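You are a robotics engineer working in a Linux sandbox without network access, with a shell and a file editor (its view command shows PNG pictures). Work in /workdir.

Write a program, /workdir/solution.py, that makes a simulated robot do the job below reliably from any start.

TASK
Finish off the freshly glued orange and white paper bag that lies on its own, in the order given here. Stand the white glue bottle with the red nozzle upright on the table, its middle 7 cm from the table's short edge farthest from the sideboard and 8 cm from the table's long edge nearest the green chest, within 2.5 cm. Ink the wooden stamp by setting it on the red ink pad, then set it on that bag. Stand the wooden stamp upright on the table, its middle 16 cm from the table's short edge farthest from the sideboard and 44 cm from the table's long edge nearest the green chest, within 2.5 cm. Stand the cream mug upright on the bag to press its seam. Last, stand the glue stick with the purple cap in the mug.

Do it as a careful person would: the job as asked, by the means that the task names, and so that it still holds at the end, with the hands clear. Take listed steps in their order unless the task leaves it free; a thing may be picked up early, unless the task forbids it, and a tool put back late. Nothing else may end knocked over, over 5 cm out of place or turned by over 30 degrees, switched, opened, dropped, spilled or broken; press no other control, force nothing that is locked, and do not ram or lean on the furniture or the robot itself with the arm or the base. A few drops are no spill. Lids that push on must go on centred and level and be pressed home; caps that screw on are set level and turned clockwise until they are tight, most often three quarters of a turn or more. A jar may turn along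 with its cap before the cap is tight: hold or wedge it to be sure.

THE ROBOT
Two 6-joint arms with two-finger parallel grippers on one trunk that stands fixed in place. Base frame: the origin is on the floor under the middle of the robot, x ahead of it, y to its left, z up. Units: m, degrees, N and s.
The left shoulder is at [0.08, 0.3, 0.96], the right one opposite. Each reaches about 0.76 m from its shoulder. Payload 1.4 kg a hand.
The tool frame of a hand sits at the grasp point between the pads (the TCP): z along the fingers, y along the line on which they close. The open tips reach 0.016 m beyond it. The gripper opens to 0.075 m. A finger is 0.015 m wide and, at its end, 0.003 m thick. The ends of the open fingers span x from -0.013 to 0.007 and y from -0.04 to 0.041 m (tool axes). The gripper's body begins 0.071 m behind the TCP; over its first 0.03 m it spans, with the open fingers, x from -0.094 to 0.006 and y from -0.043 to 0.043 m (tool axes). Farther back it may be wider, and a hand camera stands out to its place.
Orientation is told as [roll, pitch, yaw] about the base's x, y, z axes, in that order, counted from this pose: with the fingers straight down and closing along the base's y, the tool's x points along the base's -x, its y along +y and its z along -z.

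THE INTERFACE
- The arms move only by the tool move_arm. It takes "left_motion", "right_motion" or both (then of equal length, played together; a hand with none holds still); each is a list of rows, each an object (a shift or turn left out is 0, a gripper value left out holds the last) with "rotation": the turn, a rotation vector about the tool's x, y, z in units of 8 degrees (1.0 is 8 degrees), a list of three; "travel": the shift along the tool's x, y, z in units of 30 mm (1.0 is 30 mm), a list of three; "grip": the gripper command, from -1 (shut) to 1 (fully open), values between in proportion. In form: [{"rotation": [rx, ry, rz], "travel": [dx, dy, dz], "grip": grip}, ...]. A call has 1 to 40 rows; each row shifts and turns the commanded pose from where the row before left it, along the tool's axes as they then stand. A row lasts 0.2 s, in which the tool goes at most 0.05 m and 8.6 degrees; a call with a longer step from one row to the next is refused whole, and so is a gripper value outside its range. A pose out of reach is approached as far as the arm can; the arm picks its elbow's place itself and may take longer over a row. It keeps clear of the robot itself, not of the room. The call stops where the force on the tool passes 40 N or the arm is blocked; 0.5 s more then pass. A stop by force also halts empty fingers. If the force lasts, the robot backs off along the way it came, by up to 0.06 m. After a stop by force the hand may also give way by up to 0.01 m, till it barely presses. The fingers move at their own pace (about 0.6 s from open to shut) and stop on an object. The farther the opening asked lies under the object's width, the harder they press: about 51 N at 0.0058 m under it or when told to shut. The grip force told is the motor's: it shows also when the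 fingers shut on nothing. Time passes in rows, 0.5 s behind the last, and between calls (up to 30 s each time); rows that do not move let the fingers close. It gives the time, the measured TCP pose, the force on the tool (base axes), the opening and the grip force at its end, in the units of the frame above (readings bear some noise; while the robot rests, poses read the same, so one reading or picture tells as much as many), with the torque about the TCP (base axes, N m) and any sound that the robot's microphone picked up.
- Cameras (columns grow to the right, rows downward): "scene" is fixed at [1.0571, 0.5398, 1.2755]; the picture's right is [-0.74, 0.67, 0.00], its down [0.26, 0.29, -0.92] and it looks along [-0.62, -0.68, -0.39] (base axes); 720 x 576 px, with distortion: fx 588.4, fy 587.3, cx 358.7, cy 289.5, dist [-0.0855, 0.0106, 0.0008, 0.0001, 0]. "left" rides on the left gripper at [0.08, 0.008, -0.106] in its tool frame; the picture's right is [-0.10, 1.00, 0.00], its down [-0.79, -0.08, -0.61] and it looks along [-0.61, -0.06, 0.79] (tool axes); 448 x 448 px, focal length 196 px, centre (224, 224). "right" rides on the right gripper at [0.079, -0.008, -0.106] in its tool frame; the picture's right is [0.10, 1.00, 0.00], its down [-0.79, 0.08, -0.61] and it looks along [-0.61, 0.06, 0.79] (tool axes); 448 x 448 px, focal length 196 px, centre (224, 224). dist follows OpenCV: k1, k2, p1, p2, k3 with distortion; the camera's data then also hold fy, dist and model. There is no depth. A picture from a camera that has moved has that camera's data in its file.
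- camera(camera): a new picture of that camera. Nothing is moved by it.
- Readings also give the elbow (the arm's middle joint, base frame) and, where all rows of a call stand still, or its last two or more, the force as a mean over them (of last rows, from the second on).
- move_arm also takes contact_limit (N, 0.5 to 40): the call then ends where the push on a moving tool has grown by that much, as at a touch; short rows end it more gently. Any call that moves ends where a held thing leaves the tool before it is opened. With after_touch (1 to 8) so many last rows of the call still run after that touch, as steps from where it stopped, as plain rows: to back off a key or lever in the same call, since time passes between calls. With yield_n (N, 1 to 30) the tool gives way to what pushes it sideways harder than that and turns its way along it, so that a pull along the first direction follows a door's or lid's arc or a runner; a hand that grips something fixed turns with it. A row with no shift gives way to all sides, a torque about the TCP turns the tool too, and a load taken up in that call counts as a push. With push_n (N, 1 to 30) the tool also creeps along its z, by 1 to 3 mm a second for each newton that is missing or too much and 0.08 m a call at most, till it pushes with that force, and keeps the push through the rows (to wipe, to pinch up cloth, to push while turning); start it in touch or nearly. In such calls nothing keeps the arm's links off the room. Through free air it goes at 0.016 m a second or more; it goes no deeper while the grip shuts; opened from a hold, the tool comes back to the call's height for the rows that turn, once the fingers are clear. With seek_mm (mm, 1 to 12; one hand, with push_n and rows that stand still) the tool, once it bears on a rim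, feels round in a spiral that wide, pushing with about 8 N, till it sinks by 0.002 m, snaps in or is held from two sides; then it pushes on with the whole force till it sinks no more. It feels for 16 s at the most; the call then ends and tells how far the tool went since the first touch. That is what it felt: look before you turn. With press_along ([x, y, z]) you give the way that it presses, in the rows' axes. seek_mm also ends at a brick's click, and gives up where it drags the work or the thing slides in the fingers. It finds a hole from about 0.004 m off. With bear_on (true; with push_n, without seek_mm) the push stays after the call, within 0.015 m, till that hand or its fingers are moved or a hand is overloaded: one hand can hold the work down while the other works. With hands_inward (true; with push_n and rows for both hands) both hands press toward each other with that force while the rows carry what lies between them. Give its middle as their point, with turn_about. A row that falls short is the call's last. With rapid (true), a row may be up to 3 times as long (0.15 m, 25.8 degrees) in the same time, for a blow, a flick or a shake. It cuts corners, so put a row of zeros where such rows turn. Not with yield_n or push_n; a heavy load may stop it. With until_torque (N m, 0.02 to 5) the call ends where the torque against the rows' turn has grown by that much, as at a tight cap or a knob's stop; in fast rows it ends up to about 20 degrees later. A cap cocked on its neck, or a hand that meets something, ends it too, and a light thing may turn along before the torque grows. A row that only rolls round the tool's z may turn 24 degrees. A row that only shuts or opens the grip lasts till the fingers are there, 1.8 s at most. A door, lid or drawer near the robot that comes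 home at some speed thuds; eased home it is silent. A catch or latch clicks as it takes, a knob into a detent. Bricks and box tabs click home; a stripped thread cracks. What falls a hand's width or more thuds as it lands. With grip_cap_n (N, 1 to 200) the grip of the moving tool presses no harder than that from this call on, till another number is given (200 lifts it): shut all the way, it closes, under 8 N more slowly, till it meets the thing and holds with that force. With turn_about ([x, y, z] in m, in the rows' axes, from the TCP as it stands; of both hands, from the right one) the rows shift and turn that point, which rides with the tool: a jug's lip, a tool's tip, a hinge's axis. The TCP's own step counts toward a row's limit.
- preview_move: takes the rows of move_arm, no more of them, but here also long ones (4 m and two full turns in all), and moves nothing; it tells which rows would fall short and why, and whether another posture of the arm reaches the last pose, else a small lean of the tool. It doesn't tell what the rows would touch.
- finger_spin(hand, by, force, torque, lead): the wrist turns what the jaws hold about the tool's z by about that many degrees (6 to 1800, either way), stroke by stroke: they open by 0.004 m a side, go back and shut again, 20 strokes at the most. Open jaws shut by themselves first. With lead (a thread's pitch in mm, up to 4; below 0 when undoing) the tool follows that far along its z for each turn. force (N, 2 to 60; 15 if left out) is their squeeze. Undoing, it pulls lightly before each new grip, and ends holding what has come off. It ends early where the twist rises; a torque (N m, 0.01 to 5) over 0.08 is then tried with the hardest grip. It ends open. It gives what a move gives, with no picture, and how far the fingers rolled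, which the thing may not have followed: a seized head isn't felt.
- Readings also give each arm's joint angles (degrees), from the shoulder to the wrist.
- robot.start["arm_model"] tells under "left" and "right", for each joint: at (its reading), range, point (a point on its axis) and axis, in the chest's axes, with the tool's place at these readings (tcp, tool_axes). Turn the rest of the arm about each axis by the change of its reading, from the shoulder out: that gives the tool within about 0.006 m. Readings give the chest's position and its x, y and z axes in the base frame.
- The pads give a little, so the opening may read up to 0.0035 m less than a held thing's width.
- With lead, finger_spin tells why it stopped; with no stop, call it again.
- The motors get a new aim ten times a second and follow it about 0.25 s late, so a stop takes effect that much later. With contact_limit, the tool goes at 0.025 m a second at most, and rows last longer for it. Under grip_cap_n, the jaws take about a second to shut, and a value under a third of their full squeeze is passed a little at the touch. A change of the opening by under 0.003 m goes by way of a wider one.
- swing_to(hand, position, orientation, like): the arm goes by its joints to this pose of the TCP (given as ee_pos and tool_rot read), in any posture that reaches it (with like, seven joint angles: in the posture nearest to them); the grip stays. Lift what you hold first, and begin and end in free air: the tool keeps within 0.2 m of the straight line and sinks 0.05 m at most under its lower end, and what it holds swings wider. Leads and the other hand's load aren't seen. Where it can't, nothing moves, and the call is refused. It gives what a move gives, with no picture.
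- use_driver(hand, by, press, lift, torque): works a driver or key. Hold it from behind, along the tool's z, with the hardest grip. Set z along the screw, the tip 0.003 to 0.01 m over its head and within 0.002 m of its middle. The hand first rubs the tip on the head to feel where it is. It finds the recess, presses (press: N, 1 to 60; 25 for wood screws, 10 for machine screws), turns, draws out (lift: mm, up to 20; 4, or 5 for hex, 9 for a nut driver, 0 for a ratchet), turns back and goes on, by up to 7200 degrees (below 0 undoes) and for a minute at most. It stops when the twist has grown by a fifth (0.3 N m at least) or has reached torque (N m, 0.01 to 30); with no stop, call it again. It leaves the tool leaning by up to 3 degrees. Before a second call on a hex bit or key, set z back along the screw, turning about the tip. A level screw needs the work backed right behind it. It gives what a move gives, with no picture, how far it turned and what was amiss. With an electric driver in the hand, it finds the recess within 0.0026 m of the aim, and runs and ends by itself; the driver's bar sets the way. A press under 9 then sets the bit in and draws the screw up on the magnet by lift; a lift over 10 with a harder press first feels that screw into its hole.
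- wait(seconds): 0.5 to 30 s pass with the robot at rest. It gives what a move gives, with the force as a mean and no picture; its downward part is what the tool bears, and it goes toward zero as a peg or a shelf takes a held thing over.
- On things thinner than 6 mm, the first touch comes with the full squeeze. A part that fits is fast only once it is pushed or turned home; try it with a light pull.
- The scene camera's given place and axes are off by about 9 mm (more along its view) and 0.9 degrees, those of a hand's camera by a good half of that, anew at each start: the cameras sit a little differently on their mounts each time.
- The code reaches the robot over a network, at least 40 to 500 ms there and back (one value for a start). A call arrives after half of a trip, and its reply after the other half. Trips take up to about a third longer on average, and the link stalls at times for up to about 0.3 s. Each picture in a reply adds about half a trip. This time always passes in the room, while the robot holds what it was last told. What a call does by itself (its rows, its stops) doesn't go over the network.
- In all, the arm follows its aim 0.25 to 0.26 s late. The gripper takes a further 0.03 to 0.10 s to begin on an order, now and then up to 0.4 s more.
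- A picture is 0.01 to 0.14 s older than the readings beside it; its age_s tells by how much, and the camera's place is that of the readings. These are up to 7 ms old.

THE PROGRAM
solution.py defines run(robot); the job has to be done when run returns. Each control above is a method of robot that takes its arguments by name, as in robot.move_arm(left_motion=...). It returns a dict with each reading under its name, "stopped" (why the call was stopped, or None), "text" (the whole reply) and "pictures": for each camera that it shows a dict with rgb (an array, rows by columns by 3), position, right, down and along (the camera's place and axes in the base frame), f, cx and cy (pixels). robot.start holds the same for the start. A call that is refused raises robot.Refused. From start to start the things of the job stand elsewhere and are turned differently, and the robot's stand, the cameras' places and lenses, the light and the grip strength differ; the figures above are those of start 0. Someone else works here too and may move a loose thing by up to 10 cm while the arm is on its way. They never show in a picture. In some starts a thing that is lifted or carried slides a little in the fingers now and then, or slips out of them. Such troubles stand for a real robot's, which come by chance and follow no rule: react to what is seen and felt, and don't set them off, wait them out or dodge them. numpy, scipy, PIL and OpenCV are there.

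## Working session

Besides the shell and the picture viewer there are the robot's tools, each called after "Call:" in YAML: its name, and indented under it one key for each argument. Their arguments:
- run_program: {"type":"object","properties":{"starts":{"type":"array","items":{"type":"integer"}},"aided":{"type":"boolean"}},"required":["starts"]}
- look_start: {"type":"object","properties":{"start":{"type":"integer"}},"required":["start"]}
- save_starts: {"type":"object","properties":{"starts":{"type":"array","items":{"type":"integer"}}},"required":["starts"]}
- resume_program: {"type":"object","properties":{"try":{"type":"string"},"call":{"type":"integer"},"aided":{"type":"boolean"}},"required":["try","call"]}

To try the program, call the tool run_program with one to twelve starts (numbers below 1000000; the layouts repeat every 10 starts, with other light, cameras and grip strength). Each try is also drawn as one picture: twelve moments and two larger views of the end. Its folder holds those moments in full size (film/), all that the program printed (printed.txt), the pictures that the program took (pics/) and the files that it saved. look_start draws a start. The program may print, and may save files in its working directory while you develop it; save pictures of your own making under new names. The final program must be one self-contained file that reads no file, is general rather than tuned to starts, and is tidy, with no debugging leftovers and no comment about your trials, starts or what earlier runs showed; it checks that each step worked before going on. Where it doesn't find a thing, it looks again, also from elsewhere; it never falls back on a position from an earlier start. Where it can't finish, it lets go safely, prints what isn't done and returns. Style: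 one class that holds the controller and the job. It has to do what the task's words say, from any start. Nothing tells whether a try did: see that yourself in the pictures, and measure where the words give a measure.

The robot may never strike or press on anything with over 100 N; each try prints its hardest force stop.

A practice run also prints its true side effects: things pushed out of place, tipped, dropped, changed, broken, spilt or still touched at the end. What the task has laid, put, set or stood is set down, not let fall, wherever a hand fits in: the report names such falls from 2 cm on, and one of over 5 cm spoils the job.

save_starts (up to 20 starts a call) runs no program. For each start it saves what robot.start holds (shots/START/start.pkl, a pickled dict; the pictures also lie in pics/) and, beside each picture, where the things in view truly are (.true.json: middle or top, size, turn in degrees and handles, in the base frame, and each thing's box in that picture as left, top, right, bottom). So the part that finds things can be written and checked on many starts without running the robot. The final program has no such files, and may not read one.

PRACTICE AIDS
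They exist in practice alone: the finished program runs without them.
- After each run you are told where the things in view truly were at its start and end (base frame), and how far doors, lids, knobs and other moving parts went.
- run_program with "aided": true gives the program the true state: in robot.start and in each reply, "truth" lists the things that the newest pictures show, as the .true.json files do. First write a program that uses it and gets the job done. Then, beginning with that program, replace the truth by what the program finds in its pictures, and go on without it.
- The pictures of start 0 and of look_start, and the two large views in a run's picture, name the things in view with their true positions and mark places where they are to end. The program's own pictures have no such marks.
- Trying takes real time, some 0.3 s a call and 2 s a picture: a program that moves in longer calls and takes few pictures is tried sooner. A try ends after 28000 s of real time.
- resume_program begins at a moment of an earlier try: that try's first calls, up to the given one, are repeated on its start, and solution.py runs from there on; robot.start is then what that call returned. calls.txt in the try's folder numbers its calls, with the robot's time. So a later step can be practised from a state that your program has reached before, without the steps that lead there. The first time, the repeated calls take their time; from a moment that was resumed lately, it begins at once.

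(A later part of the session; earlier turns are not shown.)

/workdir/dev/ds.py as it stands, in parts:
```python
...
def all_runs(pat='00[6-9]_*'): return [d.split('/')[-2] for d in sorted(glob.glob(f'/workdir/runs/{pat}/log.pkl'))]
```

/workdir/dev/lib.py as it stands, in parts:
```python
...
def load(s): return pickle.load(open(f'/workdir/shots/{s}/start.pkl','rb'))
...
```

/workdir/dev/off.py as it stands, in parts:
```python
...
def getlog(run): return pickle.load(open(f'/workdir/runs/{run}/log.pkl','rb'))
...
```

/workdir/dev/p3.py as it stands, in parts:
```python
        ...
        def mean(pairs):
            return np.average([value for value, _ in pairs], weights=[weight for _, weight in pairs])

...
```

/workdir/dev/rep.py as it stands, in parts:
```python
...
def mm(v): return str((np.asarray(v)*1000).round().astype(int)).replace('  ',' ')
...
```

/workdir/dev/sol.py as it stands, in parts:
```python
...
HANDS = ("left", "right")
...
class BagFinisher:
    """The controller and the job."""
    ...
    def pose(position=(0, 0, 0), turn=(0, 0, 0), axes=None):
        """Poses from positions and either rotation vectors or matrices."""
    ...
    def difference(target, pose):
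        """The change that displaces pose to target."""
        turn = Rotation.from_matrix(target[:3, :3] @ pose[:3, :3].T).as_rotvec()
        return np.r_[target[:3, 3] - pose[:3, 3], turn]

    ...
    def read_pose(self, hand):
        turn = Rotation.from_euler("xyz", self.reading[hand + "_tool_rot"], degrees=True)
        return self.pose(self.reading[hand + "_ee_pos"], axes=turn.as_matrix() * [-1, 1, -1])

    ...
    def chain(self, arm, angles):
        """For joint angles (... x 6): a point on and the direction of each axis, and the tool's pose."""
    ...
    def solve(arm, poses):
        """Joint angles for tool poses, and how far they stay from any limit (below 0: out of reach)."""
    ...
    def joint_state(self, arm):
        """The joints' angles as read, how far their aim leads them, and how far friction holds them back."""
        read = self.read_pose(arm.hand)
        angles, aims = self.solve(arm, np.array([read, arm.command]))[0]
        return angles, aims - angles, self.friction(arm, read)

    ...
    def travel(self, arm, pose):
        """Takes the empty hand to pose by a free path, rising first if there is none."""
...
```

View /workdir/dev/a.png

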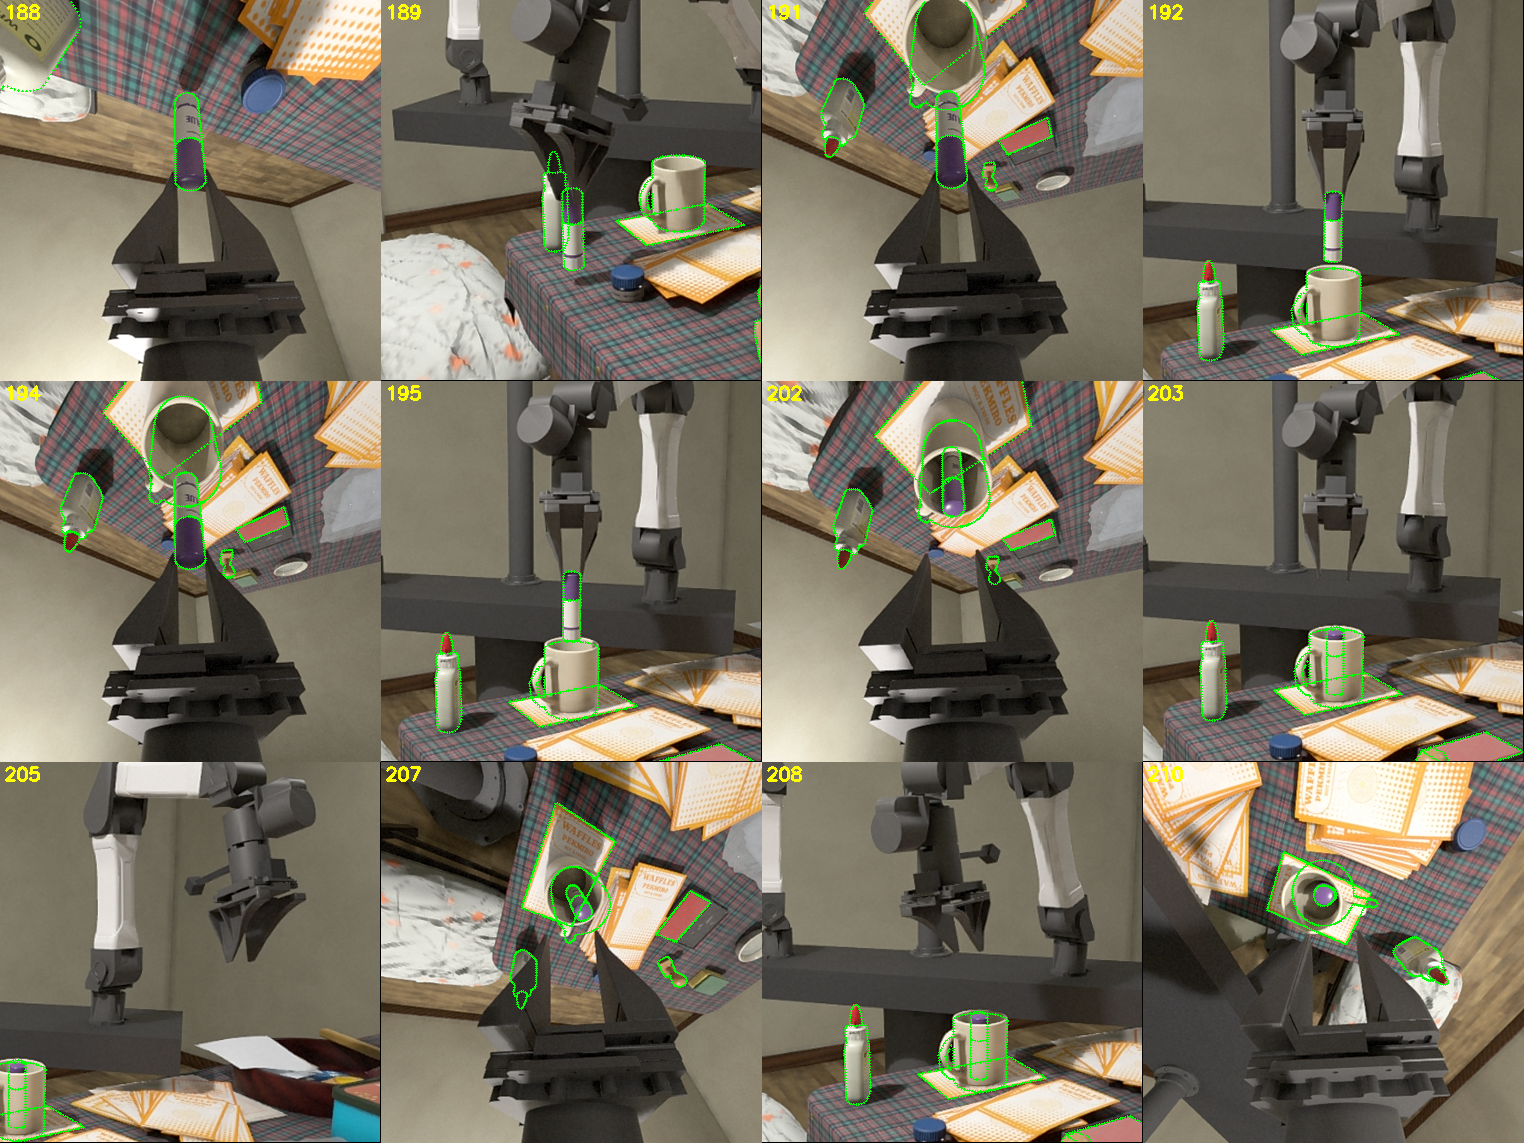

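```bash
cd /workdir/dev; export OMP_NUM_THREADS=1 OPENBLAS_NUM_THREADS=1; cat t29.py; timeout 500 python t29.py '010_*' | tail -60; python rep.py pics 010_start2209 148 166
```

```text
from ds import *
# per step: true horizontal slide beyond the wanted one, along and across the fingers' direction; read slide in the last push
out={}
for run in all_runs(sys.argv[1]):
    log=getlog(run); notes=log[0]['notes']
    for j,n in enumerate(notes):
        if n['name']!='set_down': continue
        at=[m for m in notes[j:] if m['name']=='attempt'][0]
        c=[m for m in notes[:j] if m['name']=='carry'][-1]; h=[h for h in HANDS if c['grasps'][h] is not None]
        if not h or c['r'] is None: continue
        h=h[0]; k=c['thing']; T0=last_truth(log,n['n0']); T1=last_truth(log,n['n']+2); z=c['tools'][h][:3,2]; a=z[:2]/np.linalg.norm(z[:2]); A=np.array([a,[-a[1],a[0]]])
        d=np.subtract(T1[NAMES[k]]['centre'],T0[NAMES[k]]['centre'])[:2]-(c['r']-c['poses'][k])[:2,3]
        M=[e for e in log[n['n0']:n['n']] if e['call']=='move_arm']; g=[i for i,e in enumerate(M) if 'grip' in e['args'][h+'_motion'][0]][0]
        p=np.subtract(M[g-1][h+'_ee_pos'],M[g-2][h+'_ee_pos'])
        out.setdefault(at['r'][0],[]).append((np.degrees(np.arccos(-z[2])),*(A@d*1000),*(A@p[:2]*1000),p[2]*1000,M[g-1][h+'_force'][2],g))
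np.set_printoptions(precision=0,suppress=True)
for k,x in out.items():
    x=np.array(x); x=x[np.argsort(x[:,0])]; print(k,len(x))
    for i,nm in enumerate(('lean','along','across','push along','push across','push z','fz','calls')):
        if i in (0,1,2,3,6): print('  ',nm.ljust(11),' '.join('%3.0f'%v for v in x[:,i]))
stand the glue bottle at its place 7
   lean         43  44  49  50  50  54  59
   along        -0   1  -1  -3  -3  -3   5
   across       -2   2  -1  -4  -1  -1   1
   push along   -2  -2  -1  -1  -1  -0   0
   fz            7   5   5   4   6   3   6
ink the stamp 7
   lean         24  48  49  50  56  57  65
   along         1   1   2   3   3  -3  -1
   across       -2   3   0   4  -1   2   5
   push along   -0   0  -0   0   1  -1  -0
   fz            6   2   1   2   3   1   1
stamp the bag 7
   lean         16  39  40  41  41  46  48
   along         9   3   1   3   7   3   2
   across       -4  -1  -2  -4  -2   1   3
   push along    9   3   1   1   3   4   2
   fz            5   2   4   3   5   4   4
stand the stamp at its place 7
   lean         39  47  49  49  49  49  57
   along        -2  -1  -3   1   1  -0   2
   across        0   0   1  -1  -2   1  -2
   push along   -0   1  -1  -1  -0   2   0
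   fz            0   0  -1   0   1   1   2
stand the mug on the bag 9
   lean         17  18  23  30  31  31  42  46  55
   along        -1  -6  -1  -1  -0  -1   1   1 -56
   across       -1  -7  -1   0  -2   2  -1   1  33
   push along   -1  -0  -0  -0   0  -0  -1  -1  -2
   fz           11   9   8   6   5   8  10   5   3
stand the glue stick in the mug 5
   lean          1   3  15  16  25
   along         3   1  -3  -2   1
   across        1   3  -1  -1  -1
   push along    1  -0  -0  -0   1
   fz            6  10   6   9   6
```

View /workdir/dev/a.png

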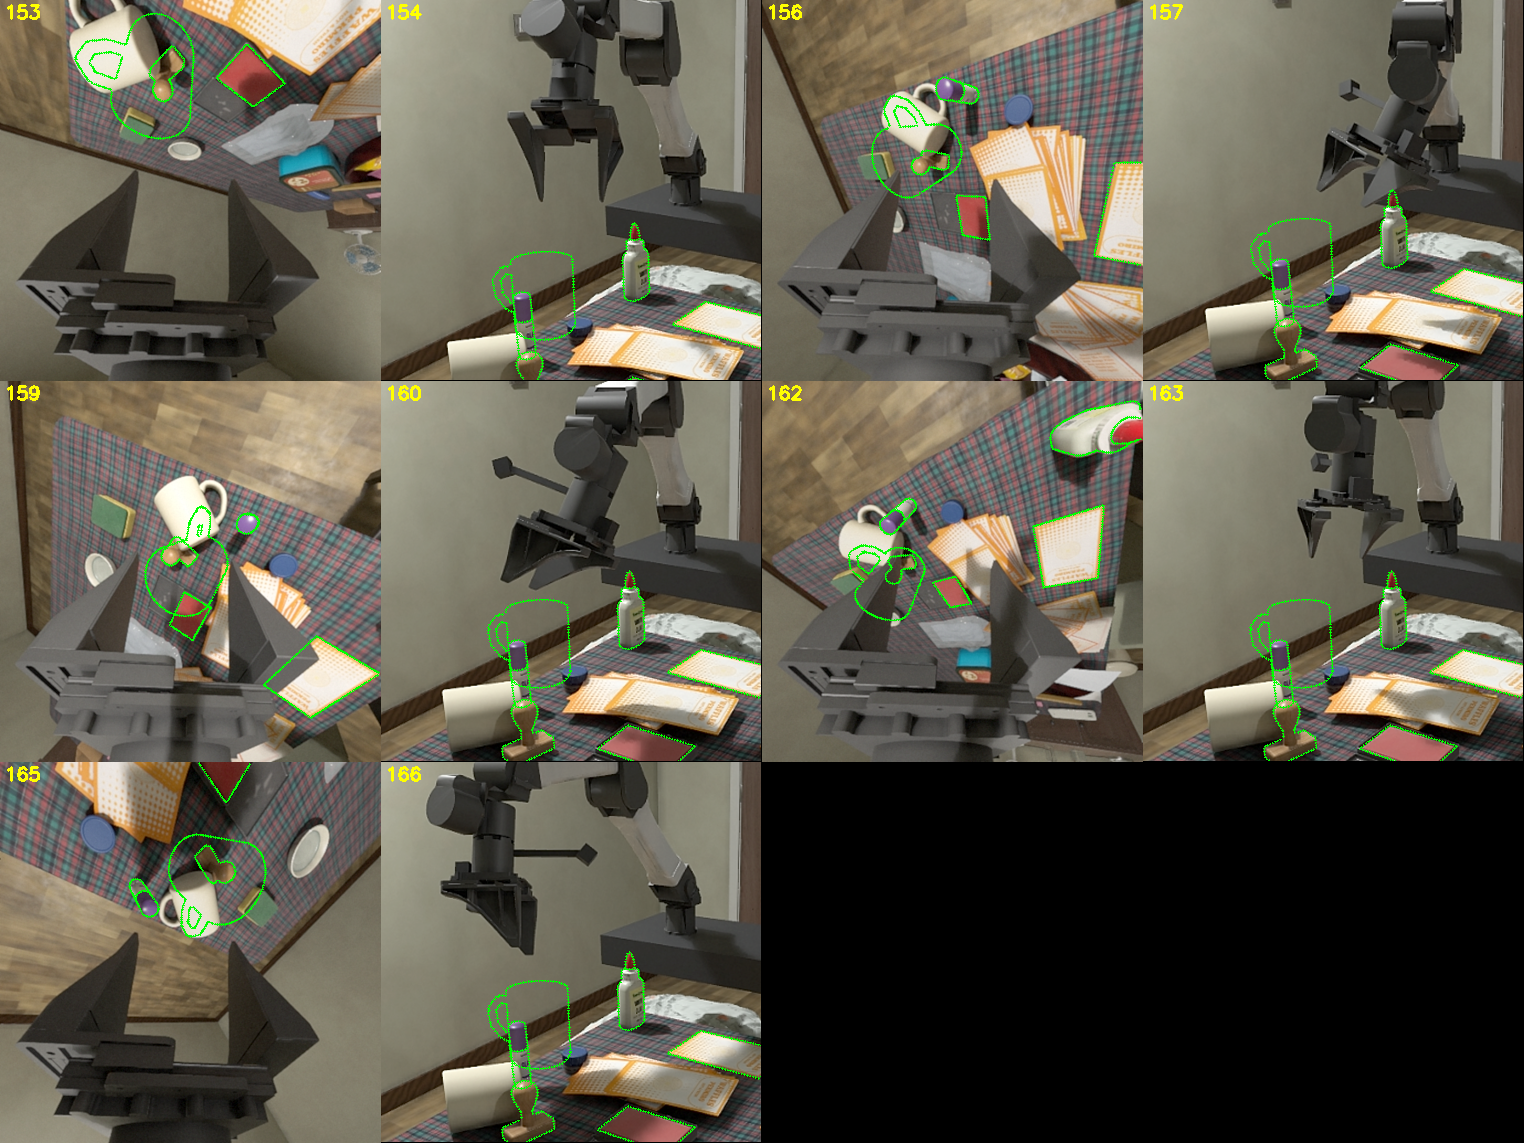

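```bash
cd /workdir/dev; export OMP_NUM_THREADS=1 OPENBLAS_NUM_THREADS=1; cat > u5.py <<'EOF'
from ds import *
W={}
for run in all_runs('0[01][089]_*'):
    log=getlog(run); notes=log[0]['notes']
    for n in notes:
        if n['name']=='pick_up':
            for i in range(n['n0'],n['n']):
                e=log[i]
                if e['call']=='move_arm' and 'grip_cap_n' in e['args']:
                    h='left' if 'left_motion' in e['args'] else 'right'
                    th=[m for m in notes if m['name']=='plan_next' and m['n']<=n['n0']][-1]['r']['thing']
                    W.setdefault(th,[]).append(round(e[h+'_grip_width']*1000,1))
                    if not n['r'] or (th=='glue stick' and abs(W[th][-1]-24)>2): print(run,i,th,[(k,log[k][h+'_grip_width'],log[k][h+'_ee_pos'][2],log[k]['text'][:80]) for k in range(i,n['n']) if log[k]['call']!='camera'])
for k,v in W.items(): print(k,sorted(v))
EOF
timeout 550 python u5.py
```

```text
008_start103 208 glue stick [(208, 0.0239, 0.8419, ''), (209, 0.0009, 0.8798, 'stopped in row 3 (right hand): the held thing left the tool; the commanded pose '), (210, 0.0009, 0.8799, ''), (211, 0.0009, 0.977, ''), (212, 0.075, 0.9792, '')]
010_start1031 252 glue stick [(252, 0.0264, 0.834, ''), (253, 0.0264, 0.865, ''), (256, 0.0264, 0.8651, '')]
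010_start1031 530 glue stick [(530, 0.0279, 0.8427, ''), (531, 0.0276, 0.8726, '')]
glue bottle [52.1, 52.1, 52.1, 52.1, 52.2, 52.2, 52.2, 52.3, 52.3, 52.3, 52.4, 52.4, 52.4, 52.4, 52.4, 52.4, 52.4, 52.5, 52.5, 52.5, 52.5, 52.6, 52.6, 52.6, 52.6, 52.7]
stamp [29.0, 29.2, 29.2, 29.3, 29.4, 29.4, 29.4, 29.5, 29.5, 29.5, 29.5, 29.6, 29.6, 29.6, 29.6, 29.7, 29.7, 29.7, 29.8, 29.8, 29.8, 29.8, 29.8, 29.8, 29.8, 29.8, 29.8, 29.8, 29.9, 29.9, 29.9, 29.9, 29.9, 29.9, 29.9, 29.9, 29.9, 30.0, 30.0, 30.0, 30.0, 30.0, 30.0, 30.0, 30.0, 30.0, 30.0, 30.0, 30.0, 30.0, 30.0, 30.0, 30.0, 30.0, 30.0, 30.0, 30.0, 30.0, 30.0, 30.1, 30.1, 30.1, 30.1, 30.1, 30.1, 30.1, 30.1, 30.1, 30.1, 30.1, 30.1, 30.2, 30.2, 30.2, 30.3]
mug [5.7, 5.9, 6.2, 6.2, 6.2, 6.3, 6.3, 6.4, 6.5, 6.6, 6.7, 6.7, 6.8, 6.8, 7.0, 7.1, 7.1, 7.1, 7.6, 8.7, 8.8, 9.0, 9.3, 9.5, 9.8]
glue stick [23.7, 23.7, 23.8, 23.8, 23.8, 23.8, 23.8, 23.8, 23.9, 23.9, 23.9, 23.9, 23.9, 23.9, 23.9, 23.9, 23.9, 24.0, 24.0, 24.0, 24.1, 24.1, 24.1, 24.2, 24.2, 24.3, 24.3, 24.4, 26.4, 27.9]
```

```bash
cd /workdir/dev; export OMP_NUM_THREADS=1 OPENBLAS_NUM_THREADS=1; cat > u6.py <<'EOF'
from ds import *
D=[]
for ri,run in enumerate(all_runs('0[01][089]_*')):
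    log=getlog(run); B=BagFinisher(Record(start=log[0])); cmd={h:B.read_pose(h) for h in HANDS}
    for i,e in enumerate(log[1:],1):
        if e['call']!='move_arm': continue
        h='left' if 'left_motion' in e['args'] else 'right'; arm=B.arms[h]; q0=B.solve(arm,B.read_pose(h))[0]; C=[cmd[h]]
        for r in e['args'][h+'_motion']: C.append(C[-1]@B.pose(np.array(r.get('travel',[0,0,0]))*.03,np.radians(np.array(r.get('rotation',[0,0,0]))*8)))
        B.reading.update({k:v for k,v in e.items() if k!='pictures'}); P=B.read_pose(h); cmd[h]=C[-1]
        if e['stopped']: cmd[h]=P; continue
        A=B.solve(arm,np.array(C))[0]; q=B.solve(arm,P)[0]; lead=A[-1]-q
        if np.abs(lead).max()>.08: cmd[h]=P; continue
        if len(C)<4: continue
        v=A[-2]-A[-3]; w=A[-1]-A[max(0,len(A)-4)]
        D.append((ri*2+(h=='right'),e[h+'_finger_force']>5,np.linalg.norm(P[:2,3]-arm.base[:2]),P[2,3],*np.degrees(np.r_[lead,v,w,q-q0])))
pickle.dump(np.array(D,float),open('/tmp/u6.pkl','wb'))
EOF
timeout 550 python u6.py; cat > u7.py <<'EOF'
import pickle,numpy as np
D=pickle.load(open('/tmp/u6.pkl','rb')); print(len(D)); L,V,W,Q=D[:,4:10],D[:,10:16],D[:,16:22],D[:,22:28]; free=(D[:,1]==0)
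for j in range(6):
    for s in (1,-1):
        o=f'j{j} dir{s:+d}: '
        for lo,hi in((0,.3),(.3,.45),(.45,.58),(.58,.8)):
            m=free&(s*W[:,j]>.7)&(s*Q[:,j]>1)&(D[:,2]>lo)&(D[:,2]<=hi)
            o+=f' | n{m.sum():3d} {np.median(L[m,j]):+.2f} sd{L[m,j].std():.2f}' if m.sum()>3 else ' | -'
        print(o)
for j in (1,2):
  for s in (1,-1):
    o=f'j{j} dir{s:+d} far, by speed: '
    for lo,hi in((0,.7),(.7,1.5),(1.5,2.5),(2.5,4),(4,20)):
        m=free&(s*W[:,j]>.7)&(s*Q[:,j]>1)&(D[:,2]>.5)&(s*V[:,j]>lo)&(s*V[:,j]<=hi)
        o+=f' | n{m.sum():3d} {np.median(L[m,j]):+.2f} sd{L[m,j].std():.2f}' if m.sum()>3 else ' | -'
    print(o)
for s in (1,-1):
    print('per arm shoulder',s,[round(float(np.median(L[m,1])),1) for a in range(48) if (m:=free&(s*W[:,1]>.7)&(s*Q[:,1]>1)&(D[:,2]>.5)&(D[:,0]==a)).sum()>3])
EOF
python u7.py
```

```text
1741
j0 dir+1:  | n 35 +0.24 sd0.26 | n246 +0.21 sd0.17 | n136 +0.17 sd0.12 | n 37 +0.20 sd0.11
j0 dir-1:  | n237 -0.17 sd0.32 | n111 -0.19 sd0.19 | n 88 -0.19 sd0.14 | n 64 -0.18 sd0.11
j1 dir+1:  | n 36 +0.49 sd0.32 | n290 +0.64 sd0.38 | n223 +0.72 sd0.28 | n130 +0.84 sd0.29
j1 dir-1:  | n 75 -0.42 sd0.30 | n129 -0.65 sd0.36 | n 36 -0.92 sd0.22 | n 29 -1.09 sd0.21
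j2 dir+1:  | n 53 +0.31 sd0.25 | n161 +0.32 sd0.35 | n 52 +0.30 sd0.48 | n 30 +0.49 sd0.32
j2 dir-1:  | n 53 -0.54 sd0.34 | n257 -0.54 sd0.38 | n148 -0.48 sd0.57 | n130 -0.61 sd0.61
j3 dir+1:  | n103 +0.36 sd0.26 | n269 +0.34 sd0.34 | n 67 +0.30 sd0.46 | n 42 +0.47 sd0.47
j3 dir-1:  | n 71 -0.29 sd0.37 | n174 -0.25 sd0.33 | n180 -0.25 sd0.38 | n 79 -0.27 sd0.40
j4 dir+1:  | n 74 +0.33 sd0.34 | n 82 +0.39 sd0.32 | n125 +0.38 sd0.16 | n 44 +0.35 sd0.16
j4 dir-1:  | n155 -0.30 sd0.33 | n167 -0.35 sd0.37 | n 75 -0.33 sd0.19 | n 58 -0.39 sd0.16
j5 dir+1:  | n149 +0.38 sd0.23 | n154 +0.31 sd0.25 | n 77 +0.28 sd0.18 | n 34 +0.38 sd0.19
j5 dir-1:  | n 96 -0.24 sd0.22 | n219 -0.33 sd0.23 | n156 -0.33 sd0.15 | n 68 -0.34 sd0.15
j1 dir+1 far, by speed:  | - | n 23 +0.87 sd0.26 | n106 +0.71 sd0.28 | n 93 +0.90 sd0.27 | n 43 +0.75 sd0.25
j1 dir-1 far, by speed:  | n  4 -1.00 sd0.08 | n  4 -0.84 sd0.21 | n 14 -0.92 sd0.15 | n 38 -1.06 sd0.20 | -
j2 dir+1 far, by speed:  | n  7 +0.01 sd0.56 | n 15 +0.36 sd0.43 | n 23 +0.44 sd0.35 | n 18 +0.54 sd0.28 | -
j2 dir-1 far, by speed:  | n  5 -0.44 sd0.30 | n 31 -0.40 sd0.55 | n 48 -0.63 sd0.51 | n 52 -0.60 sd0.70 | n 68 -0.73 sd0.62
per arm shoulder 1 [0.7, 0.8, 0.8, 0.9, 0.8, 0.9, 0.6, 0.9, 0.8, 0.8, 0.7, 0.8, 0.9, 0.7, 0.8, 0.7, 0.7, 0.9, 0.5, 0.8, 0.9, 0.5, 1.0, 0.7, 0.7, 0.6, 0.8, 1.0, 0.8, 0.7, 0.9, 0.7, 0.8, 0.9, 1.2, 0.9, 0.9]
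per arm shoulder -1 [-1.2]
```

```bash
cd /workdir/dev; export OMP_NUM_THREADS=1 OPENBLAS_NUM_THREADS=1; cat > u8.py <<'EOF'
from ds import *
np.set_printoptions(precision=2)
run=sys.argv[1]; lo,hi=int(sys.argv[2]),int(sys.argv[3])
log=getlog(run); B=BagFinisher(Record(start=log[0])); cmd={h:B.read_pose(h) for h in HANDS}
for i,e in enumerate(log[1:],1):
    if e['call']!='move_arm': continue
    h='left' if 'left_motion' in e['args'] else 'right'; arm=B.arms[h]; q0=B.solve(arm,B.read_pose(h))[0]; C=[cmd[h]]
    for r in e['args'][h+'_motion']: C.append(C[-1]@B.pose(np.array(r.get('travel',[0,0,0]))*.03,np.radians(np.array(r.get('rotation',[0,0,0]))*8)))
    B.reading.update({k:v for k,v in e.items() if k!='pictures'}); P=B.read_pose(h); cmd[h]=C[-1]
    if e['stopped']: cmd[h]=P; continue
    A,S=B.solve(arm,np.array(C)); q=B.solve(arm,P)[0]; lead=A[-1]-q
    if lo<=i<=hi and len(C)>1 and 'grip' not in e['args'][h+'_motion'][0]: print(i,h[0],len(C)-1,'dq',np.degrees(q-q0).round(0)[1:4],'lead',np.degrees(lead)[1:4],mm((C[-1]-P)[:3,3]),'slack',S.min().round(2),'w',e[h+'_grip_width'],e['text'][:60])
EOF
python u8.py 010_start1000 1 190 | cut -c1-150 | awk 'NR<8 || NR%4==0 || $1>158'
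```

```text
1 r 8 dq [-30.   5.   8.] lead [-0.27 -0.76  0.45] [1 0 5] slack 0.34 w 0.0749 
2 l 2 dq [  2. -18.  19.] lead [ 0.74 -0.83  0.14] [ 3 -2 -1] slack 0.15 w 0.0749 
4 l 7 dq [ 10. -20. -13.] lead [ 0.88 -0.72 -0.25] [ 4 -1 -3] slack 0.15 w 0.0749 
6 l 6 dq [  5.   3. -17.] lead [ 0.73 -0.55 -0.23] [ 3 -1 -2] slack 0.18 w 0.0749 
8 l 6 dq [-3. -0. 27.] lead [ 1.45 -1.77  1.01] [ 0 -2 -3] slack 0.18 w 0.0749 
10 l 18 dq [-44.  41.  -9.] lead [ 0.22 -0.61  0.54] [ 1 -1 2] slack 0.18 w 0.0749 
11 r 12 dq [ 28. -20.  10.] lead [ 0.59 -0.43  0.23] [ 1 3 -1] slack 0.16 w 0.0749 
13 r 14 dq [ 18. -26. -11.] lead [ 0.7  -0.4  -0.06] [ 2 0 -3] slack 0.16 w 0.0749 
22 r 12 dq [ -8.  61. -82.] lead [-0.2   0.23 -0.39] [0 1 1] slack 0.28 w 0.0749 
34 r 20 dq [ 20. -36.  76.] lead [0.29 0.32 0.11] [-1 1 1] slack 0.38 w 0.0521 
40 r 2 dq [ 1. -1.  1.] lead [ 0.95  0.08 -1.77] [ 1 -2 -8] slack 0.62 w 0.0521 
50 l 13 dq [-10.   1.  21.] lead [-0.78  0.5  -0.33] [0 1 5] slack 0.19 w 0.068 
60 l 3 dq [  8. -11.   2.] lead [ 1.01 -0.67  0.24] [ 0 2 -8] slack 0.23 w 0.068 
69 l 12 dq [ 0. -6.  9.] lead [ 1.1  -0.8  -0.21] [ 1 -1 -5] slack 0.19 w 0.03 
77 l 2 dq [ 2. -0. -1.] lead [ 0.86 -0.75 -0.18] [ 1 0 -4] slack 0.11 w 0.03 
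84 l 7 dq [-17.  19.  -0.] lead [-1.01  0.33  0.35] [-1 1 8] slack 0.13 w 0.062 
95 r 24 dq [-46.  39.  11.] lead [ 0.71 -0.81  0.49] [ 1 -1 0] slack 0.22 w 0.0749 
104 r 4 dq [11. -9. -1.] lead [ 0.83 -0.78 -0.  ] [ 1 3 -3] slack 0.25 w 0.068 
112 r 1 dq [-0. -1.  0.] lead [-1.35 -0.08 -0.85] [ 5 1 18] slack 0.15 w 0.029 
120 r 2 dq [ 1.  1. -2.] lead [0.97 0.26 0.08] [-5 -2 -7] slack 0.71 w 0.029 
130 r 23 dq [-24. -21.  71.] lead [-0.81  0.62 -0.22] [-3 0 1] slack 0.27 w 0.068 
139 r 4 dq [ 15.  -3. -14.] lead [ 0.15 -0.18  0.01] [-1 2 0] slack 0.4 w 0.068 
144 r 1 dq [-0. -0.  0.] lead [-0.88 -0.38  0.17] [3 3 7] slack 0.55 w 0.068 
153 r 2 dq [ 2.  1. -3.] lead [ 0.65  0.28 -0.47] [-1 -1 -8] slack 0.18 w 0.0297 
159 r 4 dq [ 1.  3. -4.] lead [ 0.51  0.45 -0.71] [-1 0 -7] slack 0.19 w 0.0297 
160 r 1 dq [ 0. -1.  1.] lead [ 0.28  0.22 -0.58] [ 0 1 -3] slack 0.19 w 0.0297 
161 r 1 dq [-0. -0. -0.] lead [-0.1  -0.05 -0.46] [1 1 3] slack 0.19 w 0.0297 
162 r 1 dq [ 0. -1.  1.] lead [-0.3   0.48 -0.87] [1 1 3] slack 0.19 w 0.0297 
163 r 3 dq [-0.  2. -2.] lead [-0.56  1.31 -0.28] [-4 0 -2] slack 0.19 w 0.0297 
164 r 1 dq [-0.  1. -2.] lead [-0.37  1.5  -0.04] [-5 -1 -6] slack 0.21 w 0.0297 
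166 r 6 dq [-16.  15.   2.] lead [-1.4   0.95  0.28] [-3 -2 8] slack 0.22 w 0.0617 
167 r 1 dq [-1.  0.  0.] lead [-1.07  0.25  0.37] [-1 -1 9] slack 0.32 w 0.0617 
171 r 4 dq [ 0. -9. 19.] lead [ 0.61  0.78 -0.22] [ -3  0 -11] slack 0.23 w 0.0356 
174 r 5 dq [ 10. -11.  -1.] lead [1.31 0.83 0.07] [ -6  5 -20] slack 0.19 w 0.0356 
176 r 4 dq [-9. 10.  1.] lead [-1.14  0.83 -0.19] [-2 0 7] slack 0.19 w 0.0356 
177 r 1 dq [-0. -0.  0.] lead [-1.47  0.48 -0.68] [ 2 -1 14] slack 0.25 w 0.0356 
178 r 22 dq [-19.  19.  10.] lead [-1.08 -0.15  0.32] [-1 3 11] slack 0.14 w 0.0356 
182 r 16 dq [ 18.  -8. -28.] lead [ 0.6  -0.11 -0.83] [ 2 -1 -3] slack 0.14 w 0.0356 
185 r 5 dq [ 11. -14.   1.] lead [1.3  0.89 0.18] [ -7  2 -22] slack 0.23 w 0.0356 
186 r 1 dq [-0.  0. -0.] lead [0.98 1.37 0.97] [-10  4 -24] slack 0.23 w 0.0356 
188 r 5 dq [-11.  14.  -2.] lead [-1.21  0.66 -0.4 ] [ 0 4 10] slack 0.24 w 0.0356 
189 r 1 dq [-0. -1.  1.] lead [-1.41  0.42 -0.59] [ 1 4 14] slack 0.33 w 0.0356 
190 r 12 dq [ -5. -16.  44.] lead [-1.4   0.9  -0.56] [-1 3 9] slack 0.22 w 0.0356 
```

```bash
cd /workdir/dev; export OMP_NUM_THREADS=1 OPENBLAS_NUM_THREADS=1; cat > u9.py <<'EOF'
from ds import *
np.set_printoptions(precision=2)
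def series(run):
    log=getlog(run); B=BagFinisher(Record(start=log[0])); cmd={h:B.read_pose(h) for h in HANDS}; out=[]
    for i,e in enumerate(log[1:],1):
        if e['call']!='move_arm': continue
        h='left' if 'left_motion' in e['args'] else 'right'; arm=B.arms[h]; q0=B.solve(arm,B.read_pose(h))[0]; C=[cmd[h]]
        for r in e['args'][h+'_motion']: C.append(C[-1]@B.pose(np.array(r.get('travel',[0,0,0]))*.03,np.radians(np.array(r.get('rotation',[0,0,0]))*8)))
        B.reading.update({k:v for k,v in e.items() if k!='pictures'}); P=B.read_pose(h); cmd[h]=C[-1]
        if e['stopped']: cmd[h]=P; continue
        A,S=B.solve(arm,np.array(C)); q=B.solve(arm,P)[0]; lead=A[-1]-q
        pts,dirs,_=B.chain(arm,q); tau=-(np.cross(dirs,P[:3,3]-pts)@e[h+'_force']+dirs@e[h+'_ft_torque'])
        out.append(Record(i=i,h=h,n=len(C)-1,dq=np.degrees(q-q0),lead=np.degrees(lead),tau=tau,held=e[h+'_finger_force']>5,slack=S.min(),grip='grip' in e['args'][h+'_motion'][0],reach=np.linalg.norm(P[:2,3]-arm.base[:2])))
    return out
if __name__=='__main__':
    S=series(sys.argv[1]); E=[s for s in S if s.i<45]
    L,T=np.array([s.lead for s in E]),np.array([s.tau for s in E]); k=(L*T).sum(0)/(T*T).sum(0); print('deg/Nm',k,'res',(L-k*T).std(0))
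    for s in S:
        if int(sys.argv[2])<=s.i<=int(sys.argv[3]) and s.h==sys.argv[4]: print(s.i,s.h[0],s.n,'G' if s.grip else ' ','dq',s.dq.round(0)[1:4],'lead',s.lead[1:4],'tau',s.tau[1:4],'diff',(s.lead-k*s.tau)[1:4])
EOF
python u9.py 010_start1000 100 190 right | cut -c1-150
```

```text
deg/Nm [0.18 0.07 0.34 0.05 0.06 0.  ] res [0.22 0.56 0.32 0.67 0.67 0.29]
100 r 2 G dq [-0.  0. -0.] lead [ 0.36 -0.44  0.17] tau [-0.24 -1.16 -0.87] diff [ 0.37 -0.04  0.21]
101 r 17   dq [ 48. -25. -55.] lead [ 0.75 -0.4   0.  ] tau [-1.02 -2.51 -1.71] diff [0.82 0.45 0.08]
104 r 4   dq [11. -9. -1.] lead [ 0.83 -0.78 -0.  ] tau [-0.65 -2.14 -1.66] diff [ 0.87 -0.06  0.07]
106 r 3   dq [ 8. -9.  1.] lead [ 0.87 -0.42  0.43] tau [-1.08 -2.14 -1.58] diff [0.94 0.3  0.5 ]
109 r 1   dq [ 1. -1.  1.] lead [ 0.83 -0.6   0.62] tau [-0.69 -1.82 -1.44] diff [0.87 0.02 0.69]
110 r 2 G dq [ 0. -1.  0.] lead [0.45 0.13 0.16] tau [0.82 0.83 0.46] diff [ 0.39 -0.15  0.14]
111 r 3   dq [-2. -3.  6.] lead [-1.32 -0.89 -0.07] tau [-2.04 -1.26 -0.44] diff [-1.17 -0.46 -0.05]
112 r 1   dq [-0. -1.  0.] lead [-1.35 -0.08 -0.85] tau [-0.77  0.59  0.89] diff [-1.29 -0.28 -0.89]
115 r 14   dq [-44.  78. -23.] lead [-0.87  0.28 -0.61] tau [-0.15  1.26  0.74] diff [-0.86 -0.14 -0.64]
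116 r 2   dq [ 3.  1. -3.] lead [ 0.45  0.15 -0.72] tau [ 0.42 -0.55 -0.43] diff [ 0.42  0.33 -0.7 ]
119 r 2   dq [ 2.  1. -4.] lead [ 0.4   0.21 -0.53] tau [0.54 0.4  0.12] diff [ 0.36  0.08 -0.53]
120 r 2   dq [ 1.  1. -2.] lead [0.97 0.26 0.08] tau [1.23 0.91 0.35] diff [ 0.88 -0.04  0.06]
121 r 2   dq [ 0.  0. -2.] lead [1.31 0.48 0.81] tau [1.4  0.87 0.32] diff [1.21 0.18 0.79]
122 r 2 G dq [-0.  0. -0.] lead [1.39 0.44 0.82] tau [0.27 0.15 0.07] diff [1.37 0.39 0.82]
123 r 6   dq [-16.  -2.  21.] lead [-0.68 -0.5   0.36] tau [-1.02 -0.72 -0.16] diff [-0.61 -0.26  0.37]
126 r 2 G dq [-0. -0. -0.] lead [-0.66 -0.44  0.43] tau [-1.15 -1.03 -0.34] diff [-0.58 -0.09  0.44]
127 r 11   dq [ 14. -10. -10.] lead [ 0.75 -0.81  0.98] tau [ 0.24 -1.19 -0.74] diff [ 0.73 -0.41  1.02]
130 r 23   dq [-24. -21.  71.] lead [-0.81  0.62 -0.22] tau [-0.02  0.68  0.62] diff [-0.81  0.39 -0.25]
135 r 2 G dq [0. 0. 0.] lead [-0.71  0.5  -0.19] tau [-0.1   0.5   0.55] diff [-0.7   0.33 -0.22]
136 r 16   dq [  0.  54. -89.] lead [ 0.43  0.44 -0.42] tau [0.96 1.   0.4 ] diff [ 0.36  0.1  -0.44]
139 r 4   dq [ 15.  -3. -14.] lead [ 0.15 -0.18  0.01] tau [1.3  0.61 0.35] diff [ 0.06 -0.39 -0.01]
140 r 1   dq [-0. -0.  0.] lead [-1.07 -0.27  0.43] tau [-1.24 -1.05 -0.59] diff [-0.98  0.09  0.46]
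141 r 1   dq [-1. -0.  1.] lead [-0.91 -0.05 -0.04] tau [0.21 0.3  0.1 ] diff [-0.93 -0.15 -0.04]
143 r 4   dq [11. -4. -6.] lead [ 0.33 -0.34 -0.33] tau [ 0.39 -0.56 -0.17] diff [ 0.31 -0.15 -0.32]
144 r 1   dq [-0. -0.  0.] lead [-0.88 -0.38  0.17] tau [-1.32 -1.25 -0.66] diff [-0.78  0.04  0.2 ]
145 r 1   dq [-1. -0.  0.] lead [-0.84 -0.35  0.23] tau [-1.38 -1.01 -0.6 ] diff [-0.74 -0.01  0.25]
148 r 2 G dq [ 0.  0. -0.] lead [-0.86 -0.39  0.39] tau [0.3  0.27 0.15] diff [-0.88 -0.48  0.39]
149 r 2   dq [-8. -1. 10.] lead [-0.85 -0.72  0.34] tau [-1.89 -1.55 -0.76] diff [-0.71 -0.2   0.37]
152 r 18   dq [ 51. -89.  37.] lead [ 0.4   0.23 -0.73] tau [0.81 0.98 0.6 ] diff [ 0.34 -0.1  -0.76]
153 r 2   dq [ 2.  1. -3.] lead [ 0.65  0.28 -0.47] tau [1.3  0.94 0.41] diff [ 0.55 -0.04 -0.49]
154 r 2   dq [-0. -0.  1.] lead [-0.5   0.09 -0.67] tau [-0.04  1.23  1.01] diff [-0.5  -0.33 -0.72]
155 r 1   dq [ 0. -1.  0.] lead [-1.03  0.43 -1.18] tau [-1.69 -2.11 -1.34] diff [-0.91  1.14 -1.12]
156 r 1   dq [-0.  0. -0.] lead [-1.44  1.08 -1.21] tau [-0.27  1.95  1.74] diff [-1.42  0.42 -1.29]
159 r 4   dq [ 1.  3. -4.] lead [ 0.51  0.45 -0.71] tau [ 1.28  0.13 -0.26] diff [ 0.42  0.41 -0.7 ]
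160 r 1   dq [ 0. -1.  1.] lead [ 0.28  0.22 -0.58] tau [0.14 0.33 0.23] diff [ 0.27  0.11 -0.59]
161 r 1   dq [-0. -0. -0.] lead [-0.1  -0.05 -0.46] tau [-0.33 -1.25 -0.93] diff [-0.08  0.37 -0.41]
162 r 1   dq [ 0. -1.  1.] lead [-0.3   0.48 -0.87] tau [-0.71 -1.68 -1.18] diff [-0.25  1.05 -0.81]
163 r 3   dq [-0.  2. -2.] lead [-0.56  1.31 -0.28] tau [0.57 1.6  1.04] diff [-0.6   0.77 -0.33]
164 r 1   dq [-0.  1. -2.] lead [-0.37  1.5  -0.04] tau [1.17 0.71 0.22] diff [-0.45  1.26 -0.05]
165 r 2 G dq [-0.  1. -0.] lead [-0.33  0.55  0.23] tau [-0.14 -0.04  0.01] diff [-0.32  0.57  0.23]
166 r 6   dq [-16.  15.   2.] lead [-1.4   0.95  0.28] tau [-0.18  1.46  1.09] diff [-1.39  0.45  0.23]
167 r 1   dq [-1.  0.  0.] lead [-1.07  0.25  0.37] tau [-0.58  1.58  1.22] diff [-1.03 -0.29  0.32]
170 r 2 G dq [ 0. -0.  0.] lead [-1.08  0.26  0.02] tau [-0.59  0.03  0.13] diff [-1.04  0.25  0.01]
171 r 4   dq [ 0. -9. 19.] lead [ 0.61  0.78 -0.22] tau [ 0.01 -1.48 -1.32] diff [ 0.61  1.28 -0.16]
174 r 5   dq [ 10. -11.  -1.] lead [1.31 0.83 0.07] tau [ 0.08 -1.43 -1.41] diff [1.3  1.32 0.14]
176 r 4   dq [-9. 10.  1.] lead [-1.14  0.83 -0.19] tau [-1.3  -1.9  -1.23] diff [-1.05  1.47 -0.14]
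177 r 1   dq [-0. -0.  0.] lead [-1.47  0.48 -0.68] tau [-2.01 -2.77 -1.77] diff [-1.33  1.41 -0.6 ]
178 r 22   dq [-19.  19.  10.] lead [-1.08 -0.15  0.32] tau [0.13 2.19 1.68] diff [-1.09 -0.89  0.24]
181 r 2 G dq [-0.  0. -0.] lead [-0.87 -0.18  0.46] tau [-0.07  0.72  0.6 ] diff [-0.87 -0.43  0.43]
182 r 16   dq [ 18.  -8. -28.] lead [ 0.6  -0.11 -0.83] tau [-1.38 -3.22 -2.1 ] diff [ 0.7   0.98 -0.73]
185 r 5   dq [ 11. -14.   1.] lead [1.3  0.89 0.18] tau [ 1.15 -0.58 -0.69] diff [1.22 1.09 0.21]
186 r 1   dq [-0.  0. -0.] lead [0.98 1.37 0.97] tau [ 1.48  0.09 -0.23] diff [0.87 1.34 0.98]
188 r 5   dq [-11.  14.  -2.] lead [-1.21  0.66 -0.4 ] tau [-0.03  1.31  0.91] diff [-1.21  0.22 -0.45]
189 r 1   dq [-0. -1.  1.] lead [-1.41  0.42 -0.59] tau [-2.4  -1.08 -0.26] diff [-1.24  0.78 -0.58]
190 r 12   dq [ -5. -16.  44.] lead [-1.4   0.9  -0.56] tau [-0.97 -1.19 -0.75] diff [-1.33  1.3  -0.52]
```

```bash
cd /workdir/dev; export OMP_NUM_THREADS=1 OPENBLAS_NUM_THREADS=1; cat > u10.py <<'EOF'
from ds import *
np.set_printoptions(precision=1)
for run in all_runs(sys.argv[1]):
    log=getlog(run); B=BagFinisher(Record(start=log[0])); cmd={h:B.read_pose(h) for h in HANDS}; bel=dict(cmd)
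    ends={n['n']-1 for n in log[0]['notes'] if n['name']=='travel' and n['r']}; ev=[]; worst=0; big=[]; ex=[]; bx=[]
    for i,e in enumerate(log[1:],1):
        if e['call']!='move_arm': continue
        h='left' if 'left_motion' in e['args'] else 'right'; arm=B.arms[h]
        for r in e['args'][h+'_motion']:
            S=B.pose(np.array(r.get('travel',[0,0,0]))*.03,np.radians(np.array(r.get('rotation',[0,0,0]))*8)); cmd[h]=cmd[h]@S; bel[h]=bel[h]@S
        B.reading.update({k:v for k,v in e.items() if k!='pictures'}); P=B.read_pose(h)
        if e['stopped']: cmd[h]=bel[h]=P; continue
        if i in ends:
            arm.command=bel[h]; a,lead,f=B.joint_state(arm); d=B.difference(cmd[h],P); ex.append(np.linalg.norm(d[:3])); bx.append(np.linalg.norm(B.difference(bel[h],P)[:3]))
            if np.linalg.norm(d[:3])>.02 or np.linalg.norm(d[3:])>.05: big.append(f'{i}{h[0]}:{np.linalg.norm(d[:3])*1000:.0f}mm/{np.degrees(np.linalg.norm(d[3:])):.1f}')
            if (np.abs(lead)>3*f).any(): ev.append(i)
            bel[h]=B.chain(arm,a+np.where(np.abs(lead)>3*f,np.sign(lead)*f,lead))[2]
        worst=max(worst,np.linalg.norm((bel[h]-cmd[h])[:3,3]))
    print(run,'resyncs',len(ev),'/',len(ends),'max delta %.0f'%(worst*1000),'rms lead exact %.1f believed %.1f'%(np.sqrt(np.mean(np.square(ex)))*1000,np.sqrt(np.mean(np.square(bx)))*1000),big[:4])
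EOF
timeout 550 python u10.py '0[01][089]_*'; grep -h -o "the commanded pose[^\"]*" -r ../runs/008_start103/calls.txt | head -2
```

```text
008_start101 resyncs 4 / 22 max delta 6 rms lead exact 3.7 believed 4.2 []
008_start103 resyncs 9 / 33 max delta 12 rms lead exact 3.6 believed 6.7 []
008_start105 resyncs 10 / 25 max delta 14 rms lead exact 3.8 believed 5.6 []
008_start106 resyncs 4 / 42 max delta 4 rms lead exact 3.5 believed 4.0 []
008_start109 resyncs 0 / 24 max delta 0 rms lead exact 3.4 believed 3.4 []
008_start110 resyncs 0 / 24 max delta 0 rms lead exact 3.7 believed 3.7 []
008_start114 resyncs 4 / 32 max delta 6 rms lead exact 3.9 believed 5.8 []
008_start118 resyncs 4 / 29 max delta 6 rms lead exact 3.2 believed 3.5 []
009_start102 resyncs 1 / 23 max delta 5 rms lead exact 3.3 believed 3.5 []
009_start107 resyncs 0 / 26 max delta 0 rms lead exact 4.3 believed 4.3 []
009_start112 resyncs 14 / 22 max delta 13 rms lead exact 4.1 believed 6.6 []
009_start117 resyncs 2 / 27 max delta 6 rms lead exact 3.7 believed 3.7 []
009_start120 resyncs 7 / 24 max delta 6 rms lead exact 3.9 believed 4.6 []
009_start124 resyncs 3 / 21 max delta 4 rms lead exact 4.6 believed 4.6 []
009_start128 resyncs 3 / 26 max delta 10 rms lead exact 3.5 believed 3.8 []
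009_start131 resyncs 0 / 21 max delta 0 rms lead exact 3.7 believed 3.7 []
010_start1000 resyncs 23 / 57 max delta 12 rms lead exact 5.3 believed 7.0 []
010_start1013 resyncs 5 / 29 max delta 9 rms lead exact 4.2 believed 4.5 []
010_start1028 resyncs 9 / 23 max delta 12 rms lead exact 4.2 believed 6.2 []
010_start1031 resyncs 24 / 123 max delta 8 rms lead exact 4.2 believed 4.6 []
010_start2005 resyncs 1 / 27 max delta 3 rms lead exact 3.8 believed 3.9 []
010_start2106 resyncs 2 / 27 max delta 5 rms lead exact 3.2 believed 3.7 []
010_start2209 resyncs 11 / 28 max delta 11 rms lead exact 4.1 believed 6.8 []
010_start2302 resyncs 1 / 33 max delta 5 rms lead exact 4.0 believed 4.9 []
```

```bash
cd /workdir/dev; mkdir -p old4; cp p?.py old4/; cat ed.py build.sh; cat t15.py t15r.py; cat t8.py
```

```text
def sub(f,a,b):
    f='/workdir/dev/'+f; s=open(f).read(); assert s.count(a)==1,(f,s.count(a),a); open(f,'w').write(s.replace(a,b))
def between(f,a,b,new):
    """replace from the start of a up to (not including) b"""
    f='/workdir/dev/'+f; s=open(f).read(); i=s.index(a); j=s.index(b,i+1) if b else len(s); open(f,'w').write(s[:i]+new+s[j:])
#!/bin/bash
cd /workdir/dev; cat p0.py p1.py p2.py p3.py $(ls p4.py p5.py 2>/dev/null) > sol.py
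if [ "$1" = log ]; then cat sol.py logtail.py faults.py > ../solution.py; elif [ "$1" = final ]; then cp sol.py ../solution.py; fi
from ds import *
# tracking from the true place (should stay) and from a place 1.5-10 cm off (should follow or report missing)
rng=np.random.default_rng(1); rows=[]; part=int(sys.argv[1])
for run in sys.argv[2:] or all_runs():
    R=Run(run); B=R.B
    G=[[i-1,i] for i in R.idx if R.vn[i]['r']['cam']=='scene' and i-1 in R.vn]; used={j for g in G for j in g}; G+=[[i] for i in R.idx if i not in used]
    for g in G[part::4]:
        V=[R.view(i) for i in g]; i=g[-1]; T=R.truth(i); h=R.held(i)
        for k,t in B.things.items():
            if T[k][0] is None or k==h or not(k in('bag','ink pad') or T[k][1]['foot_top_z'][0]<.766 or k=='glue bottle' and T[k][1]['tilt']>80): continue
            for d in (0,rng.uniform(.015,.04),rng.uniform(.04,.1)):
                for n,x in B.things.items(): x.pose=T[n][0] if T[n][0] is not None and n!=h else R.vn[i]['poses'][n]; x.missing=False
                a=rng.uniform(0,7); t.pose=B.shifted(t.pose,d*np.array([np.cos(a),np.sin(a),0])); t0=time.time()
                q=B.fit_resting(t,t.pose,[v for v in V if B.shows(v,t,t.pose)])[1]; seen=B.track(t,V)
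                rows.append((run,i,k,len(g),d,q,seen,t.missing,np.linalg.norm(B.apply(t.pose,t.middle)-B.apply(T[k][0],t.middle)),time.time()-t0))
pickle.dump(rows,open(f'/tmp/t15_{part}.pkl','wb'))
from ds import *
np.set_printoptions(precision=2)
rows=[r for f in glob.glob('/tmp/t15_*.pkl') for r in pickle.load(open(f,'rb'))]
for k in NAMES:
    for nm,f in (('stay',lambda r:r[4]==0),('near',lambda r:0<r[4]<.04),('far',lambda r:r[4]>=.04)):
        x=[r for r in rows if r[2]==k and f(r) and r[6]]; bad=[r for r in x if not r[7] and r[8]>.013]
        print(k[-6:],nm,len(x),'missing',sum(r[7] for r in x),'wrong',len(bad),'q',np.percentile([r[5] for r in x],[0,3,10,50] if nm=='stay' else [50,90,100]),f't{np.mean([r[9] for r in x]):.1f}',[(r[0][-3:],r[1],r[3],round(float(r[5]),2),int(r[8]*1000)) for r in (bad+[r for r in x if r[7] and nm=='stay'])[:3]])
# whole job on a kinematic stand-in with perception stubbed out
from off import *
from fake import Fake
s=int(sys.argv[1]); B,V=pickle.load(open(f'/tmp/found{s}.pkl','rb')); new=B.build_things()
for n in new: new[n].pose=B.things[n].pose; new[n].missing=False
B.things=new; B.failed_grasps=[]
st={**getlog(f'005_start{s}')[0],**B.reading}; F=Fake(st); F.wait=lambda seconds:dict(F.r); B.robot=F
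for h,a in B.arms.items(): a.command=B.read_pose(h)
mv=F.move_arm; calls=[0]
def move(**kw):
    r=mv(**kw); calls[0]+=1
    for h in HANDS:
        if r[h+'_grip_width']<1e-4: F.r[h+'_grip_width']=r[h+'_grip_width']=.04
    return r
F.move_arm=move
B.survey=lambda:None; B.take_view=lambda n:None; B.track=lambda t,v:True; B.check_load=lambda a,v:None
at=B.attempt
def attempt(step):
    r=at(step); print(step.text,r,calls[0],F.n,flush=True); return r
B.attempt=attempt
def spy(name):
    f=getattr(B,name)
    def g(*a,**k):
        r=f(*a,**k)
        if not r and len(sys.argv)>2:
            x=''
            if name=='still_fits':
                p=a[0]; path=B.line(B.tool(p.arm),p.thing.pose@p.grasp); x=(B.clearance(p.arm,path,p.hold.opening,B.obstacles(p.thing.name),p.thing,p.thing.pose)*1000,B.solve(p.arm,path)[1]*100)
            if name=='move_to': x=B.difference(a[1],B.tool(a[0]))*1000
            print('   ',name,r,x)
        return r
    setattr(B,name,g)
for n in 'still_fits move_to travel line_up carry set_down pick_up holds'.split(): spy(n)
import sol; sol.MOST_TRIES=4
B.run(); print('min slack',min(x[2] for x in F.trace))
```

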